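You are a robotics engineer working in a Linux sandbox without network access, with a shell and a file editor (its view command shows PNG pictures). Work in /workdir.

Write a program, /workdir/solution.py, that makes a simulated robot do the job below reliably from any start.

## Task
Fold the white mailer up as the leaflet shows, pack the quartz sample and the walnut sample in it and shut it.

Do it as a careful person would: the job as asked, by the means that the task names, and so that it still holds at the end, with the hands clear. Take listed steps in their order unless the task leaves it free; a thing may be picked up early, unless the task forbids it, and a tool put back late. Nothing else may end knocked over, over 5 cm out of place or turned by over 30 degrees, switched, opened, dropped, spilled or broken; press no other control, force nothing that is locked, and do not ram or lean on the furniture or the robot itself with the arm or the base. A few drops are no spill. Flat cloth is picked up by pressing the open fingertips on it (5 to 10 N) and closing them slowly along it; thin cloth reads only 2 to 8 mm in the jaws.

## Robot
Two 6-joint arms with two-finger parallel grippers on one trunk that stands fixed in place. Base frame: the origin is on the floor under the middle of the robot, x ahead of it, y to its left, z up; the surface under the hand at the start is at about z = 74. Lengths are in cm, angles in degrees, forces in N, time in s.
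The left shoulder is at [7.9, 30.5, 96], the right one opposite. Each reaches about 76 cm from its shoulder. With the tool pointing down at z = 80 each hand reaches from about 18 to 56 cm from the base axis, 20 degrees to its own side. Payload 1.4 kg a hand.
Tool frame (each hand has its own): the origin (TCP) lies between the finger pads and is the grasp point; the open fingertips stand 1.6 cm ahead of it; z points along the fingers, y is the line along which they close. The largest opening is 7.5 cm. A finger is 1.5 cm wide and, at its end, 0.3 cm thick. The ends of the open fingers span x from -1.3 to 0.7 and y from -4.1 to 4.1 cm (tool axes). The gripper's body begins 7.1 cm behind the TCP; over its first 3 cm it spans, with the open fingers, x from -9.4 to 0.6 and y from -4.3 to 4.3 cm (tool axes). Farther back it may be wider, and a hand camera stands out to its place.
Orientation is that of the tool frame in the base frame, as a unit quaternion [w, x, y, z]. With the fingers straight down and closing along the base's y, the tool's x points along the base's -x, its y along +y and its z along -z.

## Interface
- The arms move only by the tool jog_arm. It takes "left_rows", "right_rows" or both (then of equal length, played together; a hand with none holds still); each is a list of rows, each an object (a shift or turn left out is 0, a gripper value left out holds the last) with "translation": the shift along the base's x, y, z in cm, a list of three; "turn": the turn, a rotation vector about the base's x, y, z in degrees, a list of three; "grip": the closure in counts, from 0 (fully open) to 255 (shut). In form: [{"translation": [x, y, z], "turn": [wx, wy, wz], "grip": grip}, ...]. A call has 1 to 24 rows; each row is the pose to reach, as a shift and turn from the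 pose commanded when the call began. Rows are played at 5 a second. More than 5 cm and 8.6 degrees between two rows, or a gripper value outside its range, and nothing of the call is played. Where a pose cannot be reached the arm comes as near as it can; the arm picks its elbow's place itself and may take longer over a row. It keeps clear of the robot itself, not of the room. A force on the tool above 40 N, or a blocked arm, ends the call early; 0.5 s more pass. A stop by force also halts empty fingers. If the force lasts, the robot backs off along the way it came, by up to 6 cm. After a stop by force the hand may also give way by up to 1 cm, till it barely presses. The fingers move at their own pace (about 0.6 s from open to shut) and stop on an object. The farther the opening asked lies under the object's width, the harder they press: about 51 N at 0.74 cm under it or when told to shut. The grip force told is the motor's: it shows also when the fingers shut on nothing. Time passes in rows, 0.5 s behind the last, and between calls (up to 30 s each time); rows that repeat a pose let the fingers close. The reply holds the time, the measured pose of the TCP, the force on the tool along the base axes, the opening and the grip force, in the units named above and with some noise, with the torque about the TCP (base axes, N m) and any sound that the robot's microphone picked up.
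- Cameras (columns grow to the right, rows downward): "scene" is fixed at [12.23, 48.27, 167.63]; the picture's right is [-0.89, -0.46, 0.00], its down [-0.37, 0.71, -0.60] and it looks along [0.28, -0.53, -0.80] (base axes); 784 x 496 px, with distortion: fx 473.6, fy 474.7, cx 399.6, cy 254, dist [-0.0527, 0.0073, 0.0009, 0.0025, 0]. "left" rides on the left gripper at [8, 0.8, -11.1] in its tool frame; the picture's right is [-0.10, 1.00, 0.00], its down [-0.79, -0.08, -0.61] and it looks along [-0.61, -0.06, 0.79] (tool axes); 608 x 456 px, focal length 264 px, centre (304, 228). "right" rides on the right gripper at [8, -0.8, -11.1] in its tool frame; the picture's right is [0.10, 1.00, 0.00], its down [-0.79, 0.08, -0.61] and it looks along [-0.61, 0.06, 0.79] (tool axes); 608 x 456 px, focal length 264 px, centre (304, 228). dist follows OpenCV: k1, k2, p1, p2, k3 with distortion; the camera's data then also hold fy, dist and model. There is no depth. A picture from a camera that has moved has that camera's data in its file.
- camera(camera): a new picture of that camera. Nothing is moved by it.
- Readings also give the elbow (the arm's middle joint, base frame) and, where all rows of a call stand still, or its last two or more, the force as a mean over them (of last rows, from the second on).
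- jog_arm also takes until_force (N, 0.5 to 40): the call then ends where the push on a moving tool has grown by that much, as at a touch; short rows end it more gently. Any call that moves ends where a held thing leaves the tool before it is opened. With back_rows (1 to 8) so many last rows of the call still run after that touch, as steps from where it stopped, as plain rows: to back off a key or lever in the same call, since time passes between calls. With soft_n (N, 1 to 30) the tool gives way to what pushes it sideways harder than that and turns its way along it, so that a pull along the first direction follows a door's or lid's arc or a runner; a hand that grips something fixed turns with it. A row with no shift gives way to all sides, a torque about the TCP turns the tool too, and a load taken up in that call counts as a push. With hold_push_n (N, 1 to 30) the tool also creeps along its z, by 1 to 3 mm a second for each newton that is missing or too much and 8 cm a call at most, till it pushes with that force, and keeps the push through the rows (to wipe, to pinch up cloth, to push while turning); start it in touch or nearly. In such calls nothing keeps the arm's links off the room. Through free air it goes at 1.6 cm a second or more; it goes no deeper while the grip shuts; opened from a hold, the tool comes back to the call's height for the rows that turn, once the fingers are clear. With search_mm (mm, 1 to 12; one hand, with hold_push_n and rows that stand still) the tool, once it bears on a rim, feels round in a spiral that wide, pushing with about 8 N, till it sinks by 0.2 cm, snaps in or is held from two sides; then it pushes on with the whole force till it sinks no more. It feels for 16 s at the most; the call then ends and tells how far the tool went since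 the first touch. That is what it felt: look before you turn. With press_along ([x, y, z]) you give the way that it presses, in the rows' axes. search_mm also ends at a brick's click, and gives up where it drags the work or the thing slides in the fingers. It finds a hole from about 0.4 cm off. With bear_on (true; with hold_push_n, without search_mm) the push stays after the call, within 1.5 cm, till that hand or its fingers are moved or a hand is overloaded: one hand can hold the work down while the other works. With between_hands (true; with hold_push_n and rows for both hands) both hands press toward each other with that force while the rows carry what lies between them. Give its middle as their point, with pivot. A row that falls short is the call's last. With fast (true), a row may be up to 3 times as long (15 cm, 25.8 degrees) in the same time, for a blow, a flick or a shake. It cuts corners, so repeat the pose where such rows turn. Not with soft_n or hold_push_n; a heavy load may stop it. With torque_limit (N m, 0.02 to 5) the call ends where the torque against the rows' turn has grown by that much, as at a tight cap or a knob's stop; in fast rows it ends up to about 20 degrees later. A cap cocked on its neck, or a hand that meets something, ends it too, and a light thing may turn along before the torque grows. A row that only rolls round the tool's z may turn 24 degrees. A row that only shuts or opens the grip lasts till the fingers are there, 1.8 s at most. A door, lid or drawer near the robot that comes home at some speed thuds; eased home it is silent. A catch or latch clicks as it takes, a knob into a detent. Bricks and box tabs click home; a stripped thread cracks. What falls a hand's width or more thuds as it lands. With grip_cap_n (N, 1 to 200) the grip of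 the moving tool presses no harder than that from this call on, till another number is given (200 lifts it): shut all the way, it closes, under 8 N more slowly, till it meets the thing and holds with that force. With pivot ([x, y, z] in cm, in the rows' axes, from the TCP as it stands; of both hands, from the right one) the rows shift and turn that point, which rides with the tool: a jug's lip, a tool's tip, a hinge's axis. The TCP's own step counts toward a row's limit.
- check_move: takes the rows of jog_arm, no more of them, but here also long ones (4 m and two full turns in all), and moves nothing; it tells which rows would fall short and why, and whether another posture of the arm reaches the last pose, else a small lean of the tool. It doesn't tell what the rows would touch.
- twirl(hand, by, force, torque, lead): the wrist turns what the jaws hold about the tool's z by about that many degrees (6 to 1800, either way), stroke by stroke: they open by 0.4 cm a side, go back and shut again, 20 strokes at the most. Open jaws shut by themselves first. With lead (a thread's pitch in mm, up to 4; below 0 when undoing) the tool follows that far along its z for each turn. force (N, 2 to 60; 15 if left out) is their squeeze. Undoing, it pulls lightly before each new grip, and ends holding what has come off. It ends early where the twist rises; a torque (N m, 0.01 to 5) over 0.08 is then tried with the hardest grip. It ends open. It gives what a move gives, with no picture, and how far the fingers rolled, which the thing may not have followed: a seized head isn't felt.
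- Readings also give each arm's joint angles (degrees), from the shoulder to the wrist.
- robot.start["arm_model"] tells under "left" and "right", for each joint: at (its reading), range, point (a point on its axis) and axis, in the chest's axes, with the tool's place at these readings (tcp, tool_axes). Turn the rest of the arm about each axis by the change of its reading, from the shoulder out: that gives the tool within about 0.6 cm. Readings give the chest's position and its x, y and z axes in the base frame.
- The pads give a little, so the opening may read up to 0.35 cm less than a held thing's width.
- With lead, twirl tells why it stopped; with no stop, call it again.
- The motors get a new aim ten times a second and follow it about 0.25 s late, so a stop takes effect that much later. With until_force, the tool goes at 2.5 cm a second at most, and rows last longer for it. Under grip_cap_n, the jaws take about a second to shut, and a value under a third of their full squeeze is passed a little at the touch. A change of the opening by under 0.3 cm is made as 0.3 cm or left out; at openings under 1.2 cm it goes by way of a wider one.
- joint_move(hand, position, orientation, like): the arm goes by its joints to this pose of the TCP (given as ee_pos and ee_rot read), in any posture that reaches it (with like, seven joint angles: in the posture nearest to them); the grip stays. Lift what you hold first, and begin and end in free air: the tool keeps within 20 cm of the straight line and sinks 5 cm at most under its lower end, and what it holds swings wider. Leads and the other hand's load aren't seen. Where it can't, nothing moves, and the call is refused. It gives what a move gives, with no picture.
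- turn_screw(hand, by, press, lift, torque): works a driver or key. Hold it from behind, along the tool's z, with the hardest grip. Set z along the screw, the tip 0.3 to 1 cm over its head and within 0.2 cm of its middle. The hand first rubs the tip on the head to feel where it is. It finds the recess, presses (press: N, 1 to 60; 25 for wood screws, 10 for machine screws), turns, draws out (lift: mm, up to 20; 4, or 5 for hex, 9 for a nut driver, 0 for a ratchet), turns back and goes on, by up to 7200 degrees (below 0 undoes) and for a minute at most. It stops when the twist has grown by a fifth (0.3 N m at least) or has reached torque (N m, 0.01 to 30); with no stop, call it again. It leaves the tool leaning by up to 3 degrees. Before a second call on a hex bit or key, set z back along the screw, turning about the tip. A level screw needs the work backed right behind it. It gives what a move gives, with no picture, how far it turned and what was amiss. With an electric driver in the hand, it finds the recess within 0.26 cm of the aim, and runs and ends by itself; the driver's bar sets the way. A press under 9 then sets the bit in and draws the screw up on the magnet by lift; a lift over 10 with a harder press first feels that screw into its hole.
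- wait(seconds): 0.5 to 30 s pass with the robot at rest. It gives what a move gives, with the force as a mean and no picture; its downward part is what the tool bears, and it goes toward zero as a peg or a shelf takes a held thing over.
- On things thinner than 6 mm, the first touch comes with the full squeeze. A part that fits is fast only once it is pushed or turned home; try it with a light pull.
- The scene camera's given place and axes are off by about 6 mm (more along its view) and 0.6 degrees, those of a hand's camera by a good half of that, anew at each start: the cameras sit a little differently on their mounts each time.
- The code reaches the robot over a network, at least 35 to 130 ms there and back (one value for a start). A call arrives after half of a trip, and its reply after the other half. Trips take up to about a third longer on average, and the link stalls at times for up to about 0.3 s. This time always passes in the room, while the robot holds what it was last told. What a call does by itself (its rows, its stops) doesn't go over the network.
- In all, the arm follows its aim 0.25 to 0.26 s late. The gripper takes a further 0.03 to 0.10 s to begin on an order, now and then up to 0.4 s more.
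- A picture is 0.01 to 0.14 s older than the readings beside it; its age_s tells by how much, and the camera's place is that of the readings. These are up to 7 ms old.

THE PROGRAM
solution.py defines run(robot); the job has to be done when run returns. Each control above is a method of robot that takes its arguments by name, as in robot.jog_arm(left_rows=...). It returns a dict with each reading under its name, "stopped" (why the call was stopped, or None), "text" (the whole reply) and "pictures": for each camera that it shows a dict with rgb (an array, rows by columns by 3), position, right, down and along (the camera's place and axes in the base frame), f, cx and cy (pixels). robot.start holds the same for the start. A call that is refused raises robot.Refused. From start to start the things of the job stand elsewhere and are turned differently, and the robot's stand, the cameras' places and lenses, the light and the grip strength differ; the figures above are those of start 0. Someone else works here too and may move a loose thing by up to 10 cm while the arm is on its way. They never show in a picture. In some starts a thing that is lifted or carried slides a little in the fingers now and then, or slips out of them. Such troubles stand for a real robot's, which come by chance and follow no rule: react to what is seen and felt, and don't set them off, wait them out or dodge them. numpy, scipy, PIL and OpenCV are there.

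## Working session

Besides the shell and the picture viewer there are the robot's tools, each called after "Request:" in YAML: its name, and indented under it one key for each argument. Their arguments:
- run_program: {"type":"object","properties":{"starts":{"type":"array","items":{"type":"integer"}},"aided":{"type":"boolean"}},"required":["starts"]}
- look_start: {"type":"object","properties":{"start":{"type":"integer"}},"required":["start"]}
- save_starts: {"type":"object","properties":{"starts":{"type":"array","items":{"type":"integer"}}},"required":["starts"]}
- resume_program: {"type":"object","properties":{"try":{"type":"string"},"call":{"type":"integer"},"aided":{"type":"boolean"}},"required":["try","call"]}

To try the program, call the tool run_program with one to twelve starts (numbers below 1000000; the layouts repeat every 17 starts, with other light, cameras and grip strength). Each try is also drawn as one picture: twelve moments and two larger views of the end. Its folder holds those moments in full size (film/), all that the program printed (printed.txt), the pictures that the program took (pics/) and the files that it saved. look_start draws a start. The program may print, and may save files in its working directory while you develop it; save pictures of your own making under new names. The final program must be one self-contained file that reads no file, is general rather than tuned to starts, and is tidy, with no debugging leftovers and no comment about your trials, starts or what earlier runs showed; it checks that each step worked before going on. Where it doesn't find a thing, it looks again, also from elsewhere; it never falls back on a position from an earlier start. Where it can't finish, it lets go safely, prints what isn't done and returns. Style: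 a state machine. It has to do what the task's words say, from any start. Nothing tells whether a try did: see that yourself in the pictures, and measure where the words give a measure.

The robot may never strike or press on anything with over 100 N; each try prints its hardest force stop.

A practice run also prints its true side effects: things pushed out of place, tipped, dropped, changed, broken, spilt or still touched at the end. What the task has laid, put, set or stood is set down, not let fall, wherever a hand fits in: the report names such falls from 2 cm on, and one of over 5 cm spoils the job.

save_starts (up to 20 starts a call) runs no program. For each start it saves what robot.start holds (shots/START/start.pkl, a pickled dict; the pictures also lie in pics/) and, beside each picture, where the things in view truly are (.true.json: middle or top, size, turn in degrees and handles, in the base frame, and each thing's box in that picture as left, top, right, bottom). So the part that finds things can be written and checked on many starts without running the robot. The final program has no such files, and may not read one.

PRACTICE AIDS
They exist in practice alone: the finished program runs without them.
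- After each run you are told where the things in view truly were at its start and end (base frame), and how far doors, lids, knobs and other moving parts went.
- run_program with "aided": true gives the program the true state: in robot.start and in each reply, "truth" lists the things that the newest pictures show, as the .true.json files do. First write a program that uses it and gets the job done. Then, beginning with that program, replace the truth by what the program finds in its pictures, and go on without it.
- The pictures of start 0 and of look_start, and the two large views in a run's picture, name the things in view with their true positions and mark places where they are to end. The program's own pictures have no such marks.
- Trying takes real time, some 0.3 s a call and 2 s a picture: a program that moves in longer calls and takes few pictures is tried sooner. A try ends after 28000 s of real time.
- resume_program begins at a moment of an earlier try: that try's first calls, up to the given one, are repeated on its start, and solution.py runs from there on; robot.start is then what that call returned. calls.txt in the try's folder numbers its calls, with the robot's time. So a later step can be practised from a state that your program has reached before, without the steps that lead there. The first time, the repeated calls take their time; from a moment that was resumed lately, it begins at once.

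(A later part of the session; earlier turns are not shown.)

View /workdir/pics/a.png

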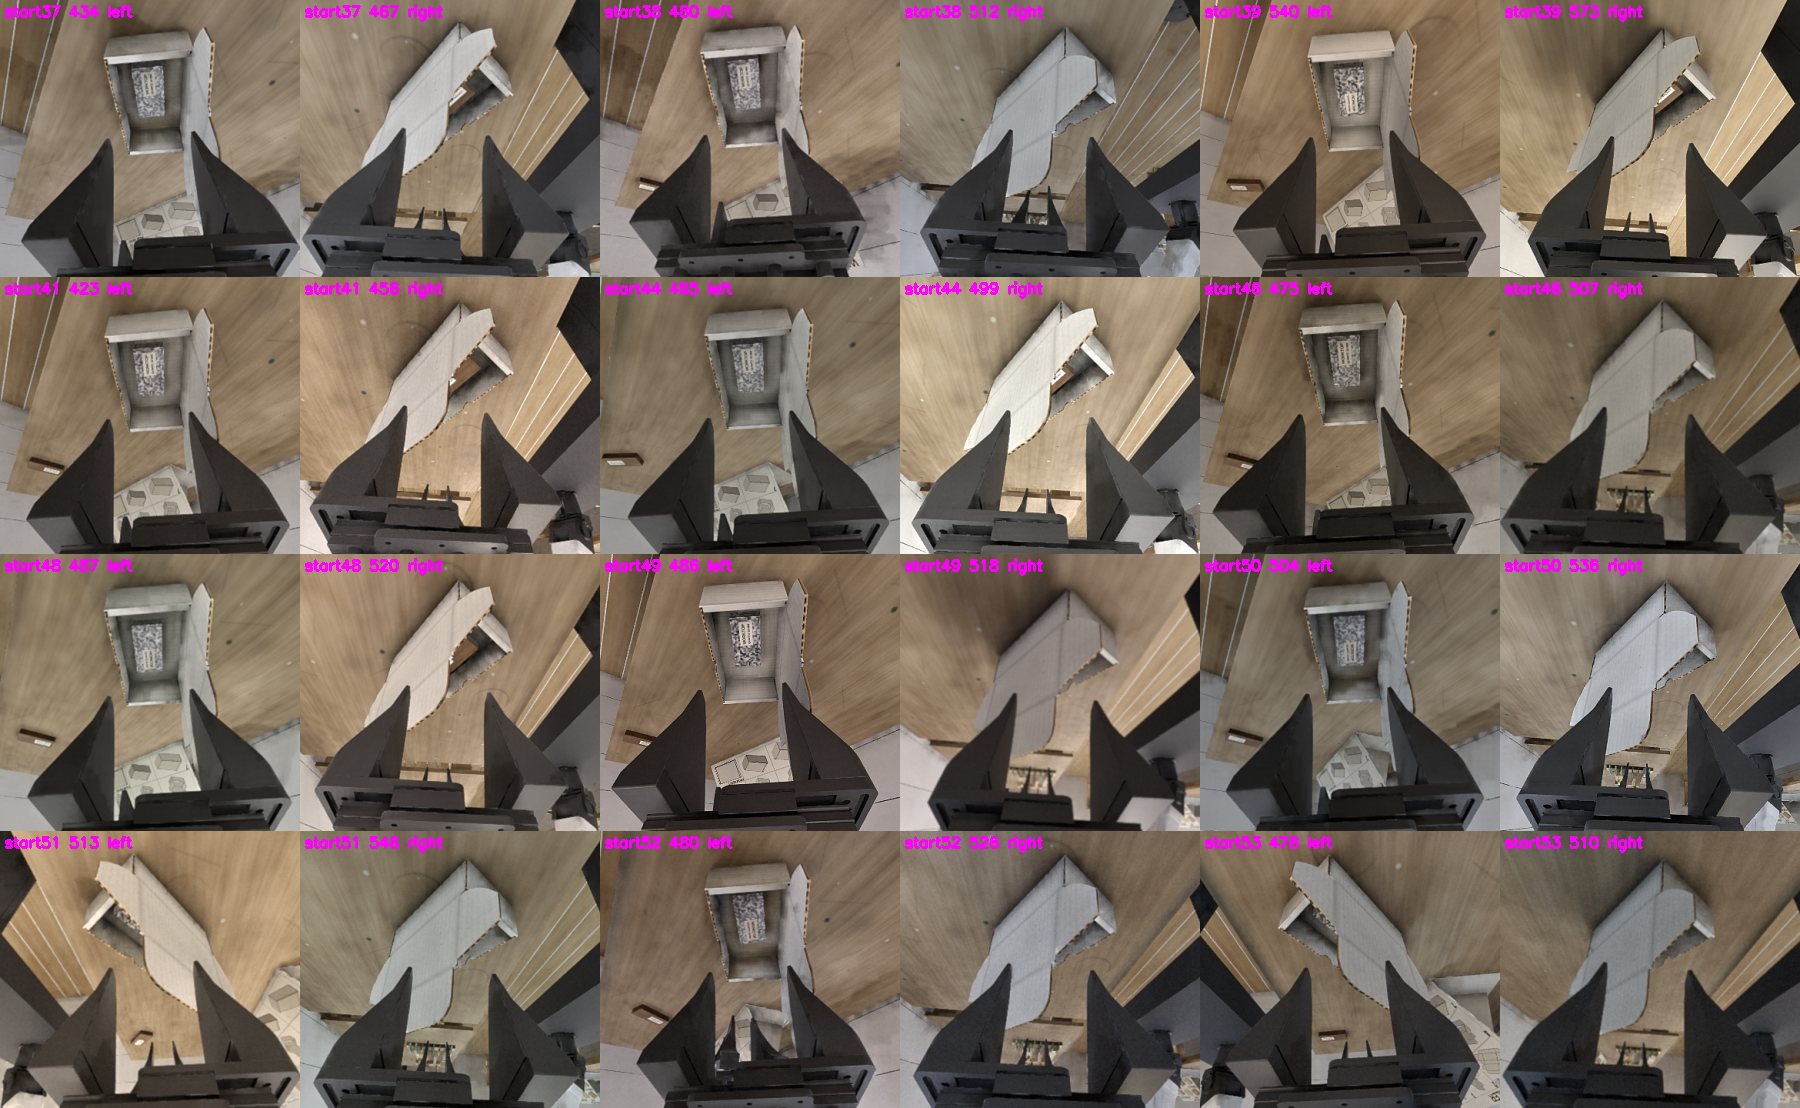

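```bash
cd /workdir; cat > dev/packed.py <<'E'
# montage per try: after quartz (left cam), after walnut (left cam), last look (left cam)
import sys,glob,re,json,cv2,numpy as np
tiles=[]
for d in sorted(glob.glob(f'runs/{sys.argv[1]}_*')):
    P=sorted((int(re.match(r'\d+',f.split('/')[-1])[0]),f) for f in glob.glob(d+'/pics/*.png')); N={n for n,_ in P}
    lone=[(n,f) for n,f in P if n>300 and n-1 not in N and n+1 not in N]
    picks=[next((m,f) for m,f in P if m>max(n for n,f in lone if hand in f) and 'left' in f and m+1 in N) for hand in ('left','right')]
    picks.append([(m,f) for m,f in P if 'left' in f][-1])
    for m,f in picks[int(sys.argv[2]):]:
        im=cv2.imread(f)[20:300,150:460]; im=cv2.resize(im,(280,253),interpolation=cv2.INTER_AREA)
        cv2.putText(im,f'{d[9:]} {m}',(4,16),0,.5,(255,0,255),2); tiles.append(im)
while len(tiles)%6: tiles.append(tiles[0]*0)
cv2.imwrite('pics/a.png',np.vstack([np.hstack(tiles[k:k+6]) for k in range(0,len(tiles),6)]))
E
python dev/packed.py 064 1
```

```text
(no output)
```

View /workdir/pics/a.png

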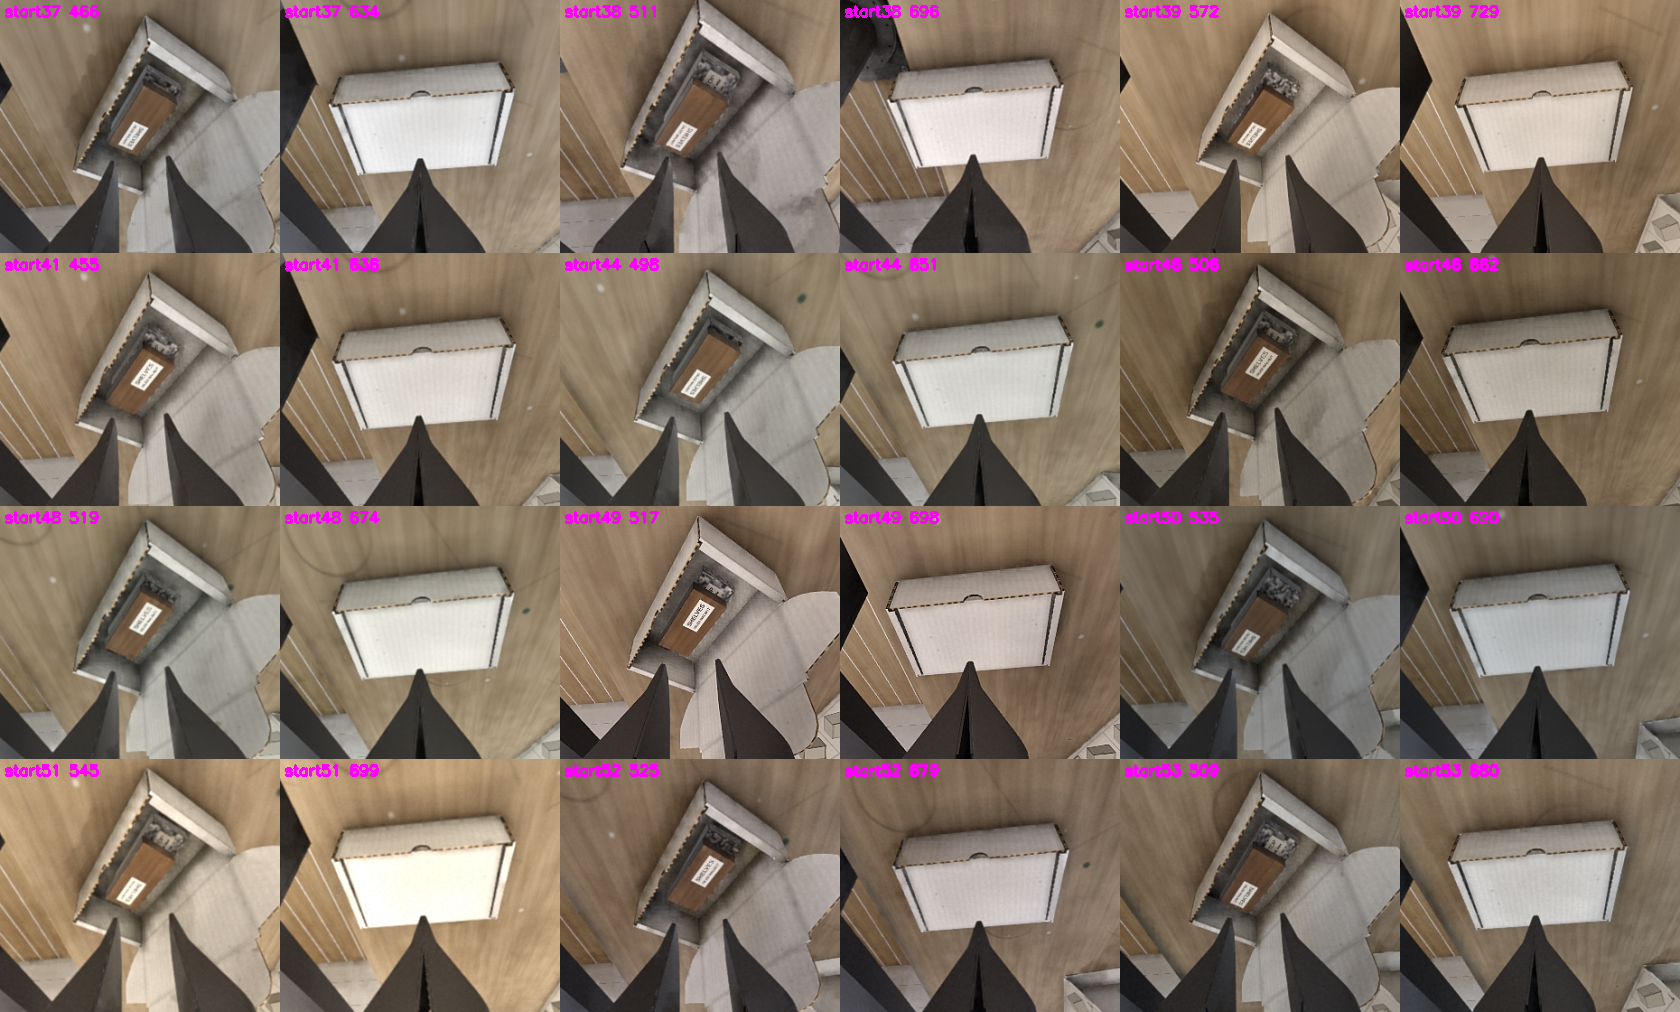

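```bash
cd /workdir; ls runs/064_start37; head -3 runs/064_start37/calls.txt; grep -v "jog_arm$\|camera$\|wait$" runs/064_start37/calls.txt runs/064_start41/calls.txt | head; for s in 38 49 53; do ls runs/064_start$s/pics | grep png | tail -42 | tr '\n' ' '; echo; done; cat runs/064_start38/pics/696_left.json | head -c 900
```

```text
calls.txt
film
film.png
pics
printed.txt
solution.py
1 3.7 s jog_arm
2 7.0 s jog_arm
3 7.1 s camera
runs/064_start37/calls.txt:108 217.9 s check_move
runs/064_start41/calls.txt:114 221.7 s check_move
574_left.png 575_right.png 576_scene.png 578_left.png 579_right.png 580_scene.png 588_left.png 589_right.png 590_scene.png 593_left.png 594_right.png 595_scene.png 603_left.png 604_right.png 605_scene.png 608_left.png 609_right.png 610_scene.png 620_left.png 621_right.png 622_scene.png 624_left.png 625_right.png 626_scene.png 639_left.png 640_right.png 641_scene.png 652_left.png 653_right.png 654_scene.png 662_left.png 663_right.png 664_scene.png 666_left.png 667_right.png 668_scene.png 680_left.png 681_right.png 682_scene.png 696_left.png 697_right.png 698_scene.png 
559_left.png 560_right.png 561_scene.png 579_left.png 580_right.png 581_scene.png 583_left.png 584_right.png 585_scene.png 593_left.png 594_right.png 595_scene.png 598_left.png 599_right.png 600_scene.png 608_left.png 609_right.png 610_scene.png 613_left.png 614_right.png 615_scene.png 626_left.png 627_right.png 628_scene.png 630_left.png 631_right.png 632_scene.png 645_left.png 646_right.png 647_scene.png 658_left.png 659_right.png 660_scene.png 674_left.png 675_right.png 676_scene.png 682_left.png 683_right.png 684_scene.png 698_left.png 699_right.png 700_scene.png 
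551_left.png 552_right.png 553_scene.png 571_left.png 572_right.png 573_scene.png 575_left.png 576_right.png 577_scene.png 585_left.png 586_right.png 587_scene.png 590_left.png 591_right.png 592_scene.png 600_left.png 601_right.png 602_scene.png 605_left.png 606_right.png 607_scene.png 618_left.png 619_right.png 620_scene.png 622_left.png 623_right.png 624_scene.png 637_left.png 638_right.png 639_scene.png 647_left.png 648_right.png 649_scene.png 651_left.png 652_right.png 653_scene.png 665_left.png 666_right.png 667_scene.png 680_left.png 681_right.png 682_scene.png 
{"position": [42.85, 26.08, 104.49], "right": [0.9971, -0.0744, 0.0117], "down": [-0.055, -0.6148, 0.7868], "along": [-0.0514, -0.7852, -0.6171], "f": 263.6, "cx": 304.0, "cy": 228.0, "age_s": 0.089}
```

```bash
cd /workdir; cat > /tmp/m.py <<'E'
import cv2,numpy as np
rows=[]
for s,ns in ((38,(639,652,662,680)),(49,(645,658,674,682)),(53,(622,637,647,665))):
    t=[]
    for n in ns:
        a=cv2.imread(f'runs/064_start{s}/pics/{n}_left.png')[0:300,140:470]; cv2.putText(a,f'{s} {n}',(4,16),0,.5,(255,0,255),2); t.append(a)
    n=ns[1] if s!=49 else ns[2]
    t.append(cv2.imread(f'runs/064_start{s}/pics/{n+1}_right.png')[0:300,140:470])
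    rows.append(np.hstack(t))
cv2.imwrite('pics/a.png',np.vstack(rows))
E
python /tmp/m.py
```

```text
(no output)
```

View /workdir/pics/a.png

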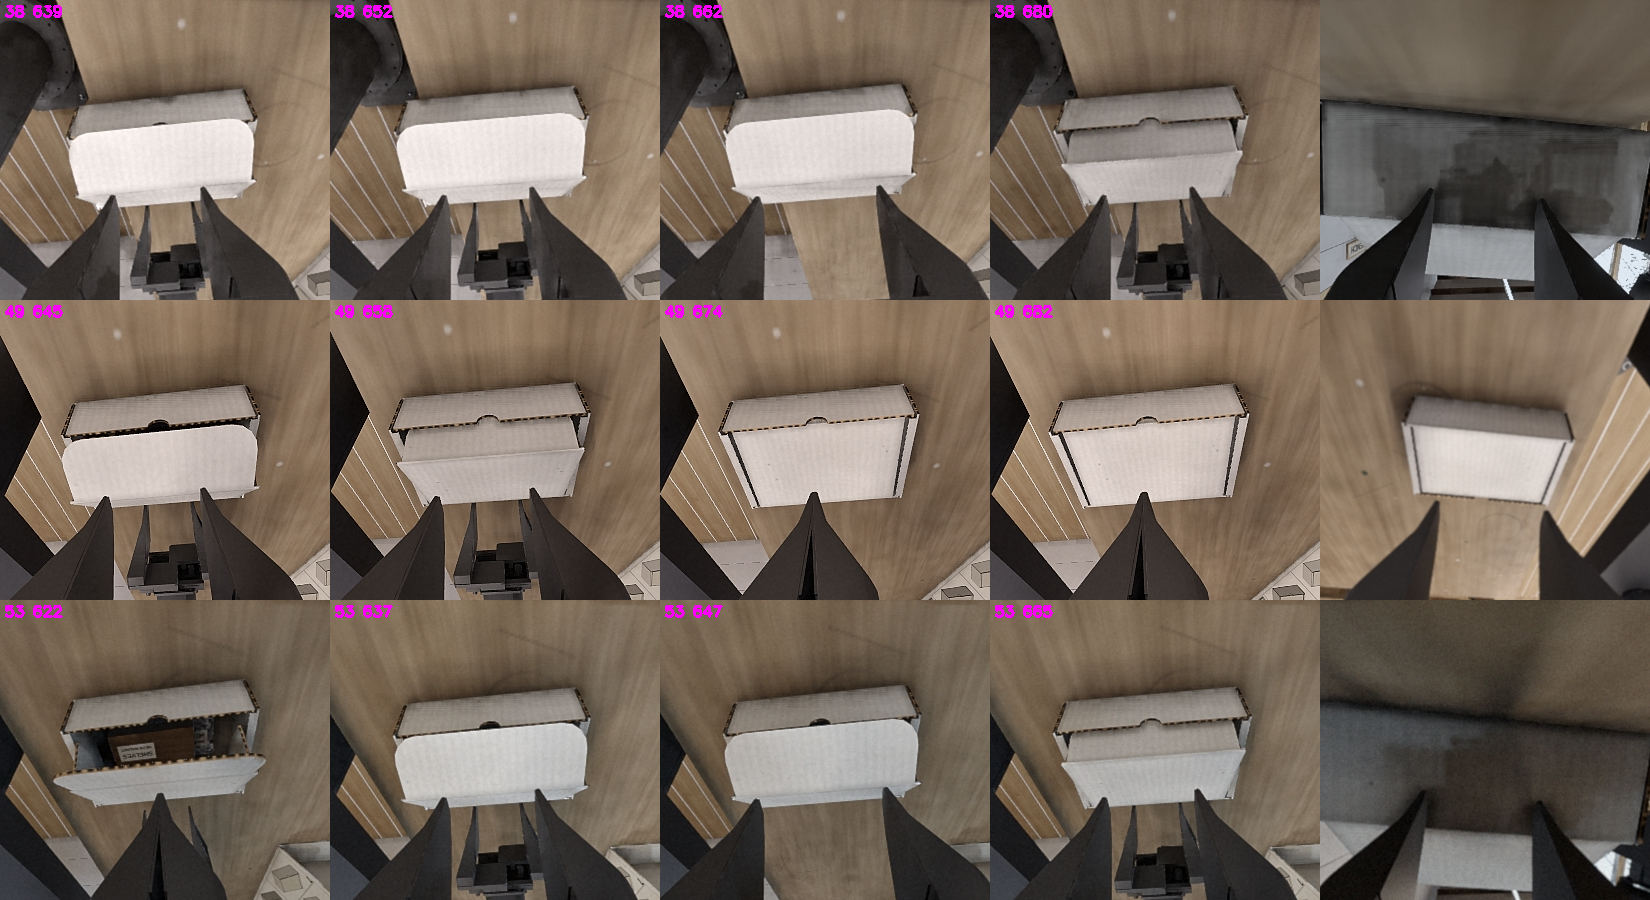

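```bash
cd /workdir; cmp solution.py keep/final_v1.py && echo same
```

```text
same
```

Request:
run_program:
  starts: [1026,1028,1029,1031,1033,85002,85004,85005,85008,85009,85013,85016]

```text
start 1026: the program ran to its end; ended at 1291 s after 587 calls; force stops 0; side effects: none; picture: runs/065_start1026/film.png
truly, at the start (base frame, cm): white mailer middle [40.3, -5.1, 74.1], turned -121.0 degrees; quartz sample middle [36.6, 18.6, 74.9], turned -48.0 degrees; white mailer inside top [40.6, -5.3, 74.3], turned -121.0 degrees; walnut sample middle [50.0, -51.8, 74.9], turned 62.0 degrees; white mailer front wall middle [32.8, -0.5, 74.1], turned to 0.0 degrees (shut 90.0, open 0.0); white mailer left front ear middle [39.1, 9.6, 74.1], turned to -0.0 degrees (shut 90.0, open 0.0); white mailer right front ear middle [26.6, -10.8, 74.1], turned to -0.0 degrees (shut 90.0, open 0.0); white mailer left outer wall middle [47.0, 6.0, 74.1], turned to -0.0 degrees (shut 90.0, open 0.0); white mailer left wall top middle [48.8, 9.0, 74.1], turned to 0.0 degrees (shut 90.0, open 0.0); white mailer left inner wall middle [50.6, 11.9, 74.1], turned to 0.0 degrees (shut 90.0, open 0.0); white mailer right outer wall middle [33.5, -16.2, 74.1], turned to -0.0 degrees (shut 90.0, open 0.0); white mailer back wall middle [47.8, -9.7, 74.1], turned to -0.0 degrees (shut 90.0, open 0.0); white mailer right wall top middle [31.7, -19.2, 74.1], turned to 0.0 degrees (shut 90.0, open 0.0); white mailer left back ear middle [53.9, 0.6, 74.1], turned to 0.0 degrees (shut 90.0, open 0.0); white mailer right inner wall middle [29.9, -22.1, 74.1], turned to 0.0 degrees (shut 90.0, open 0.0); white mailer right back ear middle [41.4, -19.9, 74.1], turned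 to 0.0 degrees (shut 90.0, open 0.0)
truly, at the end (base frame, cm): white mailer front wall middle [37.7, 12.1, 77.3], turned to 89.5 degrees (shut 90.0, open 0.0); white mailer tuck flap middle [37.8, 11.8, 77.2], turned to 88.1 degrees (shut 90.0, open 0.0); white mailer right wall top middle [28.3, 6.3, 80.4], turned to 92.2 degrees (shut 90.0, open 0.0); white mailer right lid wing middle [29.3, 6.2, 77.9], turned to 94.8 degrees (shut 90.0, open 0.0); white mailer right outer wall middle [28.0, 6.3, 77.3], turned to 89.6 degrees (shut 90.0, open 0.0); white mailer right inner wall middle [28.7, 6.3, 77.3], turned to 87.2 degrees (shut 90.0, open 0.0); white mailer lid middle [37.8, 6.3, 80.2], turned to 91.5 degrees (shut 90.0, open 0.0); white mailer left wall top middle [47.3, 6.5, 80.4], turned to 92.4 degrees (shut 90.0, open 0.0)
truly, parts that move: white mailer front wall turns from 90 (shut) to 0 (open) degrees: 0 at the start, 0 to 148.5 on the way, 89.5 at the end; white mailer left front ear turns from 90 (shut) to 0 (open) degrees: -0 at the start, -27.8 to 149.2 on the way, 89.5 at the end; white mailer right front ear turns from 90 (shut) to 0 (open) degrees: -0 at the start, -27.8 to 146.2 on the way, 89.5 at the end; white mailer left outer wall turns from 90 (shut) to 0 (open) degrees: -0 at the start, -0.9 to 90.4 on the way, 89.6 at the end; white mailer left wall top turns from 90 (shut) to 0 (open) degrees: 0 at the start, 0 to 99.5 on the way, 92.4 at the end; white mailer left inner wall turns from 90 (shut) to 0 (open) degrees: 0 at the start, 0 to 99.8 on the way, 87 at the end; white mailer right outer wall turns from 90 (shut) to 0 (open) degrees: -0 at the start, -8.9 to 90.4 on the way, 89.6 at the end; white mailer back wall turns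 from 90 (shut) to 0 (open) degrees: -0 at the start, -1.3 to 150.3 on the way, 90.9 at the end
Done: the mailer is folded, packed and shut.

start 1028: the program ran to its end; ended at 201 s after 108 calls; force stops 0; side effects: none; picture: runs/065_start1028/film.png
truly, at the start (base frame, cm): white mailer middle [45.5, -9.2, 74.1], turned -124.0 degrees; quartz sample middle [55.4, 28.0, 74.9], turned -78.0 degrees; white mailer inside top [45.8, -9.4, 74.3], turned -124.0 degrees; walnut sample middle [43.3, -39.7, 74.9], turned -2.0 degrees; white mailer right front ear middle [31.6, -14.3, 74.1], turned to -0.0 degrees (shut 90.0, open 0.0); white mailer right outer wall middle [38.2, -19.9, 74.1], turned to -0.0 degrees (shut 90.0, open 0.0); white mailer right wall top middle [36.2, -22.8, 74.1], turned to 0.0 degrees (shut 90.0, open 0.0); white mailer right inner wall middle [34.3, -25.7, 74.1], turned to 0.0 degrees (shut 90.0, open 0.0); white mailer front wall middle [38.2, -4.3, 74.1], turned to 0.0 degrees (shut 90.0, open 0.0); white mailer right back ear middle [45.9, -24.0, 74.1], turned to 0.0 degrees (shut 90.0, open 0.0); white mailer back wall middle [52.8, -14.1, 74.1], turned to -0.0 degrees (shut 90.0, open 0.0); white mailer left front ear middle [45.0, 5.6, 74.1], turned to -0.0 degrees (shut 90.0, open 0.0); white mailer right lid wing middle [53.8, -28.1, 74.1], turned to 0.0 degrees (shut 90.0, open 0.0); white mailer left outer wall middle [52.7, 1.6, 74.1], turned to -0.0 degrees (shut 90.0, open 0.0); white mailer lid middle [59.9, -18.9, 74.1], turned to -0.0 degrees (shut 90.0, open 0.0); white mailer left back ear middle [59.3, -4.1, 74.1], turned to 0.0 degrees (shut 90.0, open 0.0)
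truly, at the end (base frame, cm): white mailer middle [45.5, -9.2, 74.1], turned -124.0 degrees; quartz sample middle [61.0, 25.2, 74.9], turned -80.0 degrees; white mailer inside top [45.8, -9.4, 74.3], turned -124.0 degrees; walnut sample middle [43.3, -39.7, 74.9], turned -2.0 degrees; white mailer right inner wall middle [34.3, -25.7, 74.1], turned to 0.0 degrees (shut 90.0, open 0.0); white mailer right wall top middle [36.2, -22.8, 74.1], turned to 0.0 degrees (shut 90.0, open 0.0); white mailer right outer wall middle [38.2, -19.9, 74.1], turned to -0.0 degrees (shut 90.0, open 0.0); white mailer right back ear middle [45.9, -24.0, 74.1], turned to 0.0 degrees (shut 90.0, open 0.0); white mailer right front ear middle [31.6, -14.3, 74.1], turned to -0.0 degrees (shut 90.0, open 0.0); white mailer right lid wing middle [53.8, -28.1, 74.1], turned to 0.0 degrees (shut 90.0, open 0.0); white mailer back wall middle [52.8, -14.1, 74.1], turned to -0.0 degrees (shut 90.0, open 0.0)
truly, parts that move: white mailer right front ear turns from 90 (shut) to 0 (open) degrees: -0 at the start, -0 to -0 on the way, -0 at the end; white mailer right outer wall turns from 90 (shut) to 0 (open) degrees: -0 at the start, -0 to -0 on the way, -0 at the end; white mailer right wall top turns from 90 (shut) to 0 (open) degrees: 0 at the start, 0 to 0 on the way, 0 at the end; white mailer right inner wall turns from 90 (shut) to 0 (open) degrees: 0 at the start, 0 to 0 on the way, 0 at the end; white mailer front wall turns from 90 (shut) to 0 (open) degrees: 0 at the start, 0 to 0 on the way, 0 at the end; white mailer right back ear turns from 90 (shut) to 0 (open) degrees: 0 at the start, 0 to 0 on the way, 0 at the end; white mailer back wall turns from 90 (shut) to 0 (open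) degrees: -0 at the start, -0 to -0 on the way, -0 at the end; white mailer left front ear turns from 90 (shut) to 0 (open) degrees: -0 at the start, -0 to -0 on the way, -0 at the end
Setback while trying to move the samples aside: the jaws have missed a sample.
Setback while trying to move the samples aside: the left hand finds no clear way.
Setback while trying to move the samples aside: the left hand finds no clear way.
Setback while trying to move the samples aside: the left hand finds no clear way.
Not done: move the samples aside; slide the blank to the edge; take hold of the front wall; crease the back wall; raise the back wall; crease the front wall; raise the front wall; fold the ears in; roll and lock the side walls; pack the samples; fold the lid's wings in; crease the lid; crease the tuck flap; tuck the flap in; shut the lid.

start 1029: the program ran to its end; ended at 1328 s after 598 calls; force stops 0; side effects: none; picture: runs/065_start1029/film.png
truly, at the start (base frame, cm): white mailer middle [46.0, 2.8, 74.1], turned -70.0 degrees; quartz sample middle [51.6, 32.4, 74.9], turned -130.0 degrees; white mailer inside top [46.4, 2.9, 74.3], turned -70.0 degrees; walnut sample middle [49.1, -35.9, 74.9], turned 84.0 degrees; white mailer left front ear middle [33.8, 11.2, 74.1], turned to -0.0 degrees (shut 90.0, open 0.0); white mailer right front ear middle [41.8, -11.4, 74.1], turned to -0.0 degrees (shut 90.0, open 0.0); white mailer left outer wall middle [41.6, 15.0, 74.1], turned to -0.0 degrees (shut 90.0, open 0.0); white mailer left wall top middle [40.5, 18.3, 74.1], turned to 0.0 degrees (shut 90.0, open 0.0); white mailer left inner wall middle [39.3, 21.5, 74.1], turned to 0.0 degrees (shut 90.0, open 0.0); white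 mailer front wall middle [37.7, -0.2, 74.1], turned to 0.0 degrees (shut 90.0, open 0.0); white mailer right outer wall middle [50.3, -9.5, 74.1], turned to -0.0 degrees (shut 90.0, open 0.0); white mailer left back ear middle [50.1, 17.0, 74.1], turned to 0.0 degrees (shut 90.0, open 0.0); white mailer right wall top middle [51.5, -12.8, 74.1], turned to 0.0 degrees (shut 90.0, open 0.0); white mailer right inner wall middle [52.6, -16.0, 74.1], turned to 0.0 degrees (shut 90.0, open 0.0); white mailer back wall middle [54.3, 5.7, 74.1], turned to -0.0 degrees (shut 90.0, open 0.0); white mailer right back ear middle [58.2, -5.6, 74.1], turned to 0.0 degrees (shut 90.0, open 0.0)
truly, at the end (base frame, cm): white mailer front wall middle [38.1, 11.9, 77.3], turned to 89.5 degrees (shut 90.0, open 0.0); white mailer tuck flap middle [38.1, 11.6, 77.2], turned to 88.1 degrees (shut 90.0, open 0.0); white mailer right wall top middle [28.6, 6.3, 80.4], turned to 92.4 degrees (shut 90.0, open 0.0); white mailer right lid wing middle [29.6, 6.2, 77.9], turned to 94.8 degrees (shut 90.0, open 0.0); white mailer right outer wall middle [28.2, 6.3, 77.3], turned to 89.6 degrees (shut 90.0, open 0.0); white mailer right inner wall middle [28.9, 6.3, 77.3], turned to 86.9 degrees (shut 90.0, open 0.0); white mailer lid middle [38.1, 6.2, 80.2], turned to 91.5 degrees (shut 90.0, open 0.0)
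truly, parts that move: white mailer left front ear turns from 90 (shut) to 0 (open) degrees: -0 at the start, -28.6 to 150.1 on the way, 89.5 at the end; white mailer right front ear turns from 90 (shut) to 0 (open) degrees: -0 at the start, -12.4 to 146.6 on the way, 89.5 at the end; white mailer left outer wall turns from 90 (shut) to 0 (open) degrees: -0 at the start, -0.8 to 90.4 on the way, 89.6 at the end; white mailer left wall top turns from 90 (shut) to 0 (open) degrees: 0 at the start, 0 to 98.8 on the way, 91.2 at the end; white mailer left inner wall turns from 90 (shut) to 0 (open) degrees: 0 at the start, 0 to 106.2 on the way, 88.1 at the end; white mailer front wall turns from 90 (shut) to 0 (open) degrees: 0 at the start, 0 to 148.8 on the way, 89.5 at the end; white mailer right outer wall turns from 90 (shut) to 0 (open) degrees: -0 at the start, -8.4 to 90.4 on the way, 89.6 at the end; white mailer left back ear turns from 90 (shut) to 0 (open) degrees: 0 at the start, -26.4 to 153.4 on the way, 89.5 at the end
Done: the mailer is folded, packed and shut.

start 1031: the program ran to its end; ended at 1306 s after 610 calls; force stops 0; side effects: none; picture: runs/065_start1031/film.png
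truly, at the start (base frame, cm): white mailer middle [38.2, -2.2, 74.1], turned -173.0 degrees; quartz sample middle [35.7, 31.2, 74.9], turned -27.0 degrees; white mailer inside top [38.2, -2.6, 74.3], turned -173.0 degrees; walnut sample middle [42.3, -41.6, 74.9], turned 35.0 degrees; white mailer right lid wing middle [29.3, -20.9, 74.1], turned to 0.0 degrees (shut 90.0, open 0.0); white mailer right back ear middle [27.3, -12.3, 74.1], turned to 0.0 degrees (shut 90.0, open 0.0); white mailer right front ear middle [25.2, 4.9, 74.1], turned to -0.0 degrees (shut 90.0, open 0.0); white mailer lid middle [40.3, -19.6, 74.1], turned to -0.0 degrees (shut 90.0, open 0.0); white mailer back wall middle [39.2, -11.0, 74.1], turned to -0.0 degrees (shut 90.0, open 0.0); white mailer right outer wall middle [25.3, -3.8, 74.1], turned to -0.0 degrees (shut 90.0, open 0.0); white mailer right wall top middle [21.8, -4.2, 74.1], turned to -0.0 degrees (shut 90.0, open 0.0); white mailer front wall middle [37.1, 6.5, 74.1], turned to 0.0 degrees (shut 90.0, open 0.0); white mailer tuck flap middle [41.2, -27.8, 74.1], turned to -0.0 degrees (shut 90.0, open 0.0); white mailer right inner wall middle [18.4, -4.6, 74.1], turned to -0.0 degrees (shut 90.0, open 0.0); white mailer left lid wing middle [51.2, -18.3, 74.1], turned to 0.0 degrees (shut 90.0, open 0.0); white mailer left back ear middle [51.1, -9.4, 74.1], turned to 0.0 degrees (shut 90.0, open 0.0)
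truly, at the end (base frame, cm): white mailer front wall middle [37.6, 12.0, 77.3], turned to 89.5 degrees (shut 90.0, open 0.0); white mailer tuck flap middle [37.6, 11.7, 77.2], turned to 88.1 degrees (shut 90.0, open 0.0); white mailer right wall top middle [28.1, 6.3, 80.4], turned to 92.3 degrees (shut 90.0, open 0.0); white mailer right outer wall middle [27.8, 6.3, 77.3], turned to 89.6 degrees (shut 90.0, open 0.0); white mailer right inner wall middle [28.5, 6.3, 77.3], turned to 87.0 degrees (shut 90.0, open 0.0); white mailer lid middle [37.7, 6.3, 80.2], turned to 91.5 degrees (shut 90.0, open 0.0)
truly, parts that move: white mailer right lid wing turns from 90 (shut) to 0 (open) degrees: 0 at the start, 0 to 161.3 on the way, 95 at the end; white mailer right back ear turns from 90 (shut) to 0 (open) degrees: 0 at the start, -38.4 to 148.8 on the way, 89.5 at the end; white mailer right front ear turns from 90 (shut) to 0 (open) degrees: -0 at the start, -29.3 to 150.7 on the way, 89.5 at the end; white mailer lid turns from 90 (shut) to 0 (open) degrees: -0 at the start, -3.6 to 91.5 on the way, 91.5 at the end; white mailer back wall turns from 90 (shut) to 0 (open) degrees: -0 at the start, -1.1 to 150.9 on the way, 90.9 at the end; white mailer right outer wall turns from 90 (shut) to 0 (open) degrees: -0 at the start, -9.2 to 90.4 on the way, 89.6 at the end; white mailer right wall top turns from 90 (shut) to 0 (open) degrees: -0 at the start, -0 to 92.9 on the way, 92.3 at the end; white mailer front wall turns from 90 (shut) to 0 (open) degrees: 0 at the start, -0.1 to 148.9 on the way, 89.5 at the end
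Done: the mailer is folded, packed and shut.

start 1033: the program ran to its end; ended at 1441 s after 675 calls; force stops 0; side effects: none; picture: runs/065_start1033/film.png
truly, at the start (base frame, cm): white mailer middle [44.4, -20.4, 74.1], turned -60.0 degrees; quartz sample middle [48.6, 5.9, 74.9], turned -73.0 degrees; white mailer inside top [44.7, -20.2, 74.3], turned -60.0 degrees; walnut sample middle [42.7, -53.8, 74.9], turned -155.0 degrees; white mailer right front ear middle [42.8, -35.2, 74.1], turned to -0.0 degrees (shut 90.0, open 0.0); white mailer front wall middle [36.7, -24.8, 74.1], turned to 0.0 degrees (shut 90.0, open 0.0); white mailer right outer wall middle [50.8, -31.7, 74.1], turned to -0.0 degrees (shut 90.0, open 0.0); white mailer right wall top middle [52.5, -34.8, 74.1], turned to 0.0 degrees (shut 90.0, open 0.0); white mailer right inner wall middle [54.2, -37.7, 74.1], turned to 0.0 degrees (shut 90.0, open 0.0); white mailer left front ear middle [30.9, -14.3, 74.1], turned to -0.0 degrees (shut 90.0, open 0.0); white mailer right back ear middle [57.8, -26.6, 74.1], turned to 0.0 degrees (shut 90.0, open 0.0); white mailer back wall middle [52.0, -16.1, 74.1], turned to -0.0 degrees (shut 90.0, open 0.0); white mailer left outer wall middle [37.9, -9.2, 74.1], turned to -0.0 degrees (shut 90.0, open 0.0); white mailer left wall top middle [36.2, -6.1, 74.1], turned to 0.0 degrees (shut 90.0, open 0.0); white mailer left inner wall middle [34.5, -3.2, 74.1], turned to 0.0 degrees (shut 90.0, open 0.0); white mailer left back ear middle [45.9, -5.7, 74.1], turned to 0.0 degrees (shut 90.0, open 0.0)
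truly, at the end (base frame, cm): white mailer front wall middle [37.7, 12.3, 77.3], turned to 89.5 degrees (shut 90.0, open 0.0); white mailer tuck flap middle [37.7, 12.0, 77.2], turned to 88.1 degrees (shut 90.0, open 0.0); white mailer right wall top middle [28.2, 6.6, 80.5], turned to 89.7 degrees (shut 90.0, open 0.0); white mailer right lid wing middle [29.2, 6.5, 77.9], turned to 95.1 degrees (shut 90.0, open 0.0); white mailer right outer wall middle [27.8, 6.6, 77.3], turned to 89.6 degrees (shut 90.0, open 0.0); white mailer right inner wall middle [28.6, 6.6, 77.4], turned to 89.6 degrees (shut 90.0, open 0.0); white mailer lid middle [37.7, 6.6, 80.2], turned to 91.5 degrees (shut 90.0, open 0.0)
truly, parts that move: white mailer right front ear turns from 90 (shut) to 0 (open) degrees: -0 at the start, -8.9 to 146 on the way, 89.5 at the end; white mailer front wall turns from 90 (shut) to 0 (open) degrees: 0 at the start, 0 to 146.5 on the way, 89.5 at the end; white mailer right outer wall turns from 90 (shut) to 0 (open) degrees: -0 at the start, -7.9 to 90.4 on the way, 89.6 at the end; white mailer right wall top turns from 90 (shut) to 0 (open) degrees: 0 at the start, 0 to 99.5 on the way, 89.7 at the end; white mailer right inner wall turns from 90 (shut) to 0 (open) degrees: 0 at the start, 0 to 108.2 on the way, 89.6 at the end; white mailer left front ear turns from 90 (shut) to 0 (open) degrees: -0 at the start, -23.2 to 149.5 on the way, 89.5 at the end; white mailer right back ear turns from 90 (shut) to 0 (open) degrees: 0 at the start, -33.3 to 150.4 on the way, 89.5 at the end; white mailer back wall turns from 90 (shut) to 0 (open) degrees: -0 at the start, -1.4 to 149.6 on the way, 90.9 at the end
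Done: the mailer is folded, packed and shut.

start 85002: the program ran to its end; ended at 1388 s after 630 calls; force stops 0; side effects: none; picture: runs/065_start85002/film.png
truly, at the start (base frame, cm): white mailer middle [53.5, 13.6, 74.1], turned 126.0 degrees; quartz sample middle [28.4, 30.8, 74.9], turned 176.0 degrees; white mailer inside top [53.2, 13.4, 74.3], turned 126.0 degrees; walnut sample middle [45.6, -16.4, 74.9], turned 115.0 degrees; white mailer right back ear middle [39.5, 18.1, 74.1], turned to 0.0 degrees (shut 90.0, open 0.0); white mailer right inner wall middle [41.7, 29.6, 74.1], turned to 0.0 degrees (shut 90.0, open 0.0); white mailer right lid wing middle [32.9, 12.1, 74.1], turned to 0.0 degrees (shut 90.0, open 0.0); white mailer right wall top middle [43.8, 26.9, 74.1], turned to 0.0 degrees (shut 90.0, open 0.0); white mailer right outer wall middle [45.8, 24.1, 74.1], turned to -0.0 degrees (shut 90.0, open 0.0); white mailer back wall middle [46.4, 8.4, 74.1], turned to -0.0 degrees (shut 90.0, open 0.0); white mailer right front ear middle [53.4, 28.4, 74.1], turned to -0.0 degrees (shut 90.0, open 0.0); white mailer lid middle [39.5, 3.2, 74.1], turned to -0.0 degrees (shut 90.0, open 0.0); white mailer tuck flap middle [32.8, -1.7, 74.1], turned to -0.0 degrees (shut 90.0, open 0.0); white mailer front wall middle [60.6, 18.8, 74.1], turned to 0.0 degrees (shut 90.0, open 0.0); white mailer left lid wing middle [46.0, -5.7, 74.1], turned to 0.0 degrees (shut 90.0, open 0.0); white mailer left back ear middle [53.7, -1.2, 74.1], turned to 0.0 degrees (shut 90.0, open 0.0)
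truly, at the end (base frame, cm): white mailer front wall middle [38.1, 12.4, 77.3], turned to 89.5 degrees (shut 90.0, open 0.0); white mailer tuck flap middle [38.1, 12.1, 77.2], turned to 88.1 degrees (shut 90.0, open 0.0); white mailer right wall top middle [28.5, 6.7, 80.4], turned to 92.7 degrees (shut 90.0, open 0.0); white mailer right lid wing middle [29.6, 6.5, 77.9], turned to 95.8 degrees (shut 90.0, open 0.0); white mailer right outer wall middle [28.2, 6.7, 77.3], turned to 89.6 degrees (shut 90.0, open 0.0); white mailer right inner wall middle [28.9, 6.7, 77.3], turned to 86.7 degrees (shut 90.0, open 0.0); white mailer lid middle [38.1, 6.6, 80.2], turned to 91.5 degrees (shut 90.0, open 0.0); mailer leaflet middle [68.8, -43.4, 87.3], turned -91.0 degrees
truly, parts that move: white mailer right back ear turns from 90 (shut) to 0 (open) degrees: 0 at the start, -37 to 148.3 on the way, 89.5 at the end; white mailer right inner wall turns from 90 (shut) to 0 (open) degrees: 0 at the start, 0 to 106.4 on the way, 86.7 at the end; white mailer right lid wing turns from 90 (shut) to 0 (open) degrees: 0 at the start, 0 to 162.5 on the way, 95.8 at the end; white mailer right wall top turns from 90 (shut) to 0 (open) degrees: 0 at the start, 0 to 99.3 on the way, 92.7 at the end; white mailer right outer wall turns from 90 (shut) to 0 (open) degrees: -0 at the start, -8.5 to 90.4 on the way, 89.6 at the end; white mailer back wall turns from 90 (shut) to 0 (open) degrees: -0 at the start, -1.1 to 150.5 on the way, 90.9 at the end; white mailer right front ear turns from 90 (shut) to 0 (open) degrees: -0 at the start, -25.3 to 148.3 on the way, 89.5 at the end; white mailer lid turns from 90 (shut) to 0 (open) degrees: -0 at the start, -3.8 to 91.5 on the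 way, 91.5 at the end
Done: the mailer is folded, packed and shut.

start 85004: the program ran to its end; ended at 1382 s after 636 calls; force stops 0; side effects: none; picture: runs/065_start85004/film.png
truly, at the start (base frame, cm): white mailer middle [48.4, -5.3, 74.1], turned 31.0 degrees; quartz sample middle [44.7, 41.6, 74.9], turned -149.0 degrees; white mailer inside top [48.2, -4.9, 74.3], turned 31.0 degrees; walnut sample middle [47.5, -38.9, 74.9], turned -168.0 degrees; white mailer left inner wall middle [31.4, -15.6, 74.1], turned to -0.0 degrees (shut 90.0, open 0.0); white mailer left wall top middle [34.3, -13.8, 74.1], turned to -0.0 degrees (shut 90.0, open 0.0); white mailer left outer wall middle [37.3, -12.0, 74.1], turned to -0.0 degrees (shut 90.0, open 0.0); white mailer left back ear middle [33.7, -4.1, 74.1], turned to 0.0 degrees (shut 90.0, open 0.0); white mailer left front ear middle [42.7, -18.9, 74.1], turned to -0.0 degrees (shut 90.0, open 0.0); white mailer left lid wing middle [29.9, 4.0, 74.1], turned to 0.0 degrees (shut 90.0, open 0.0); white mailer back wall middle [43.9, 2.3, 74.1], turned to -0.0 degrees (shut 90.0, open 0.0); white mailer front wall middle [53.0, -12.8, 74.1], turned to 0.0 degrees (shut 90.0, open 0.0); white mailer lid middle [39.4, 9.6, 74.1], turned to -0.0 degrees (shut 90.0, open 0.0); white mailer tuck flap middle [35.1, 16.7, 74.1], turned to -0.0 degrees (shut 90.0, open 0.0); white mailer right back ear middle [54.2, 8.4, 74.1], turned to 0.0 degrees (shut 90.0, open 0.0); white mailer right outer wall middle [59.6, 1.5, 74.1], turned to -0.0 degrees (shut 90.0, open 0.0)
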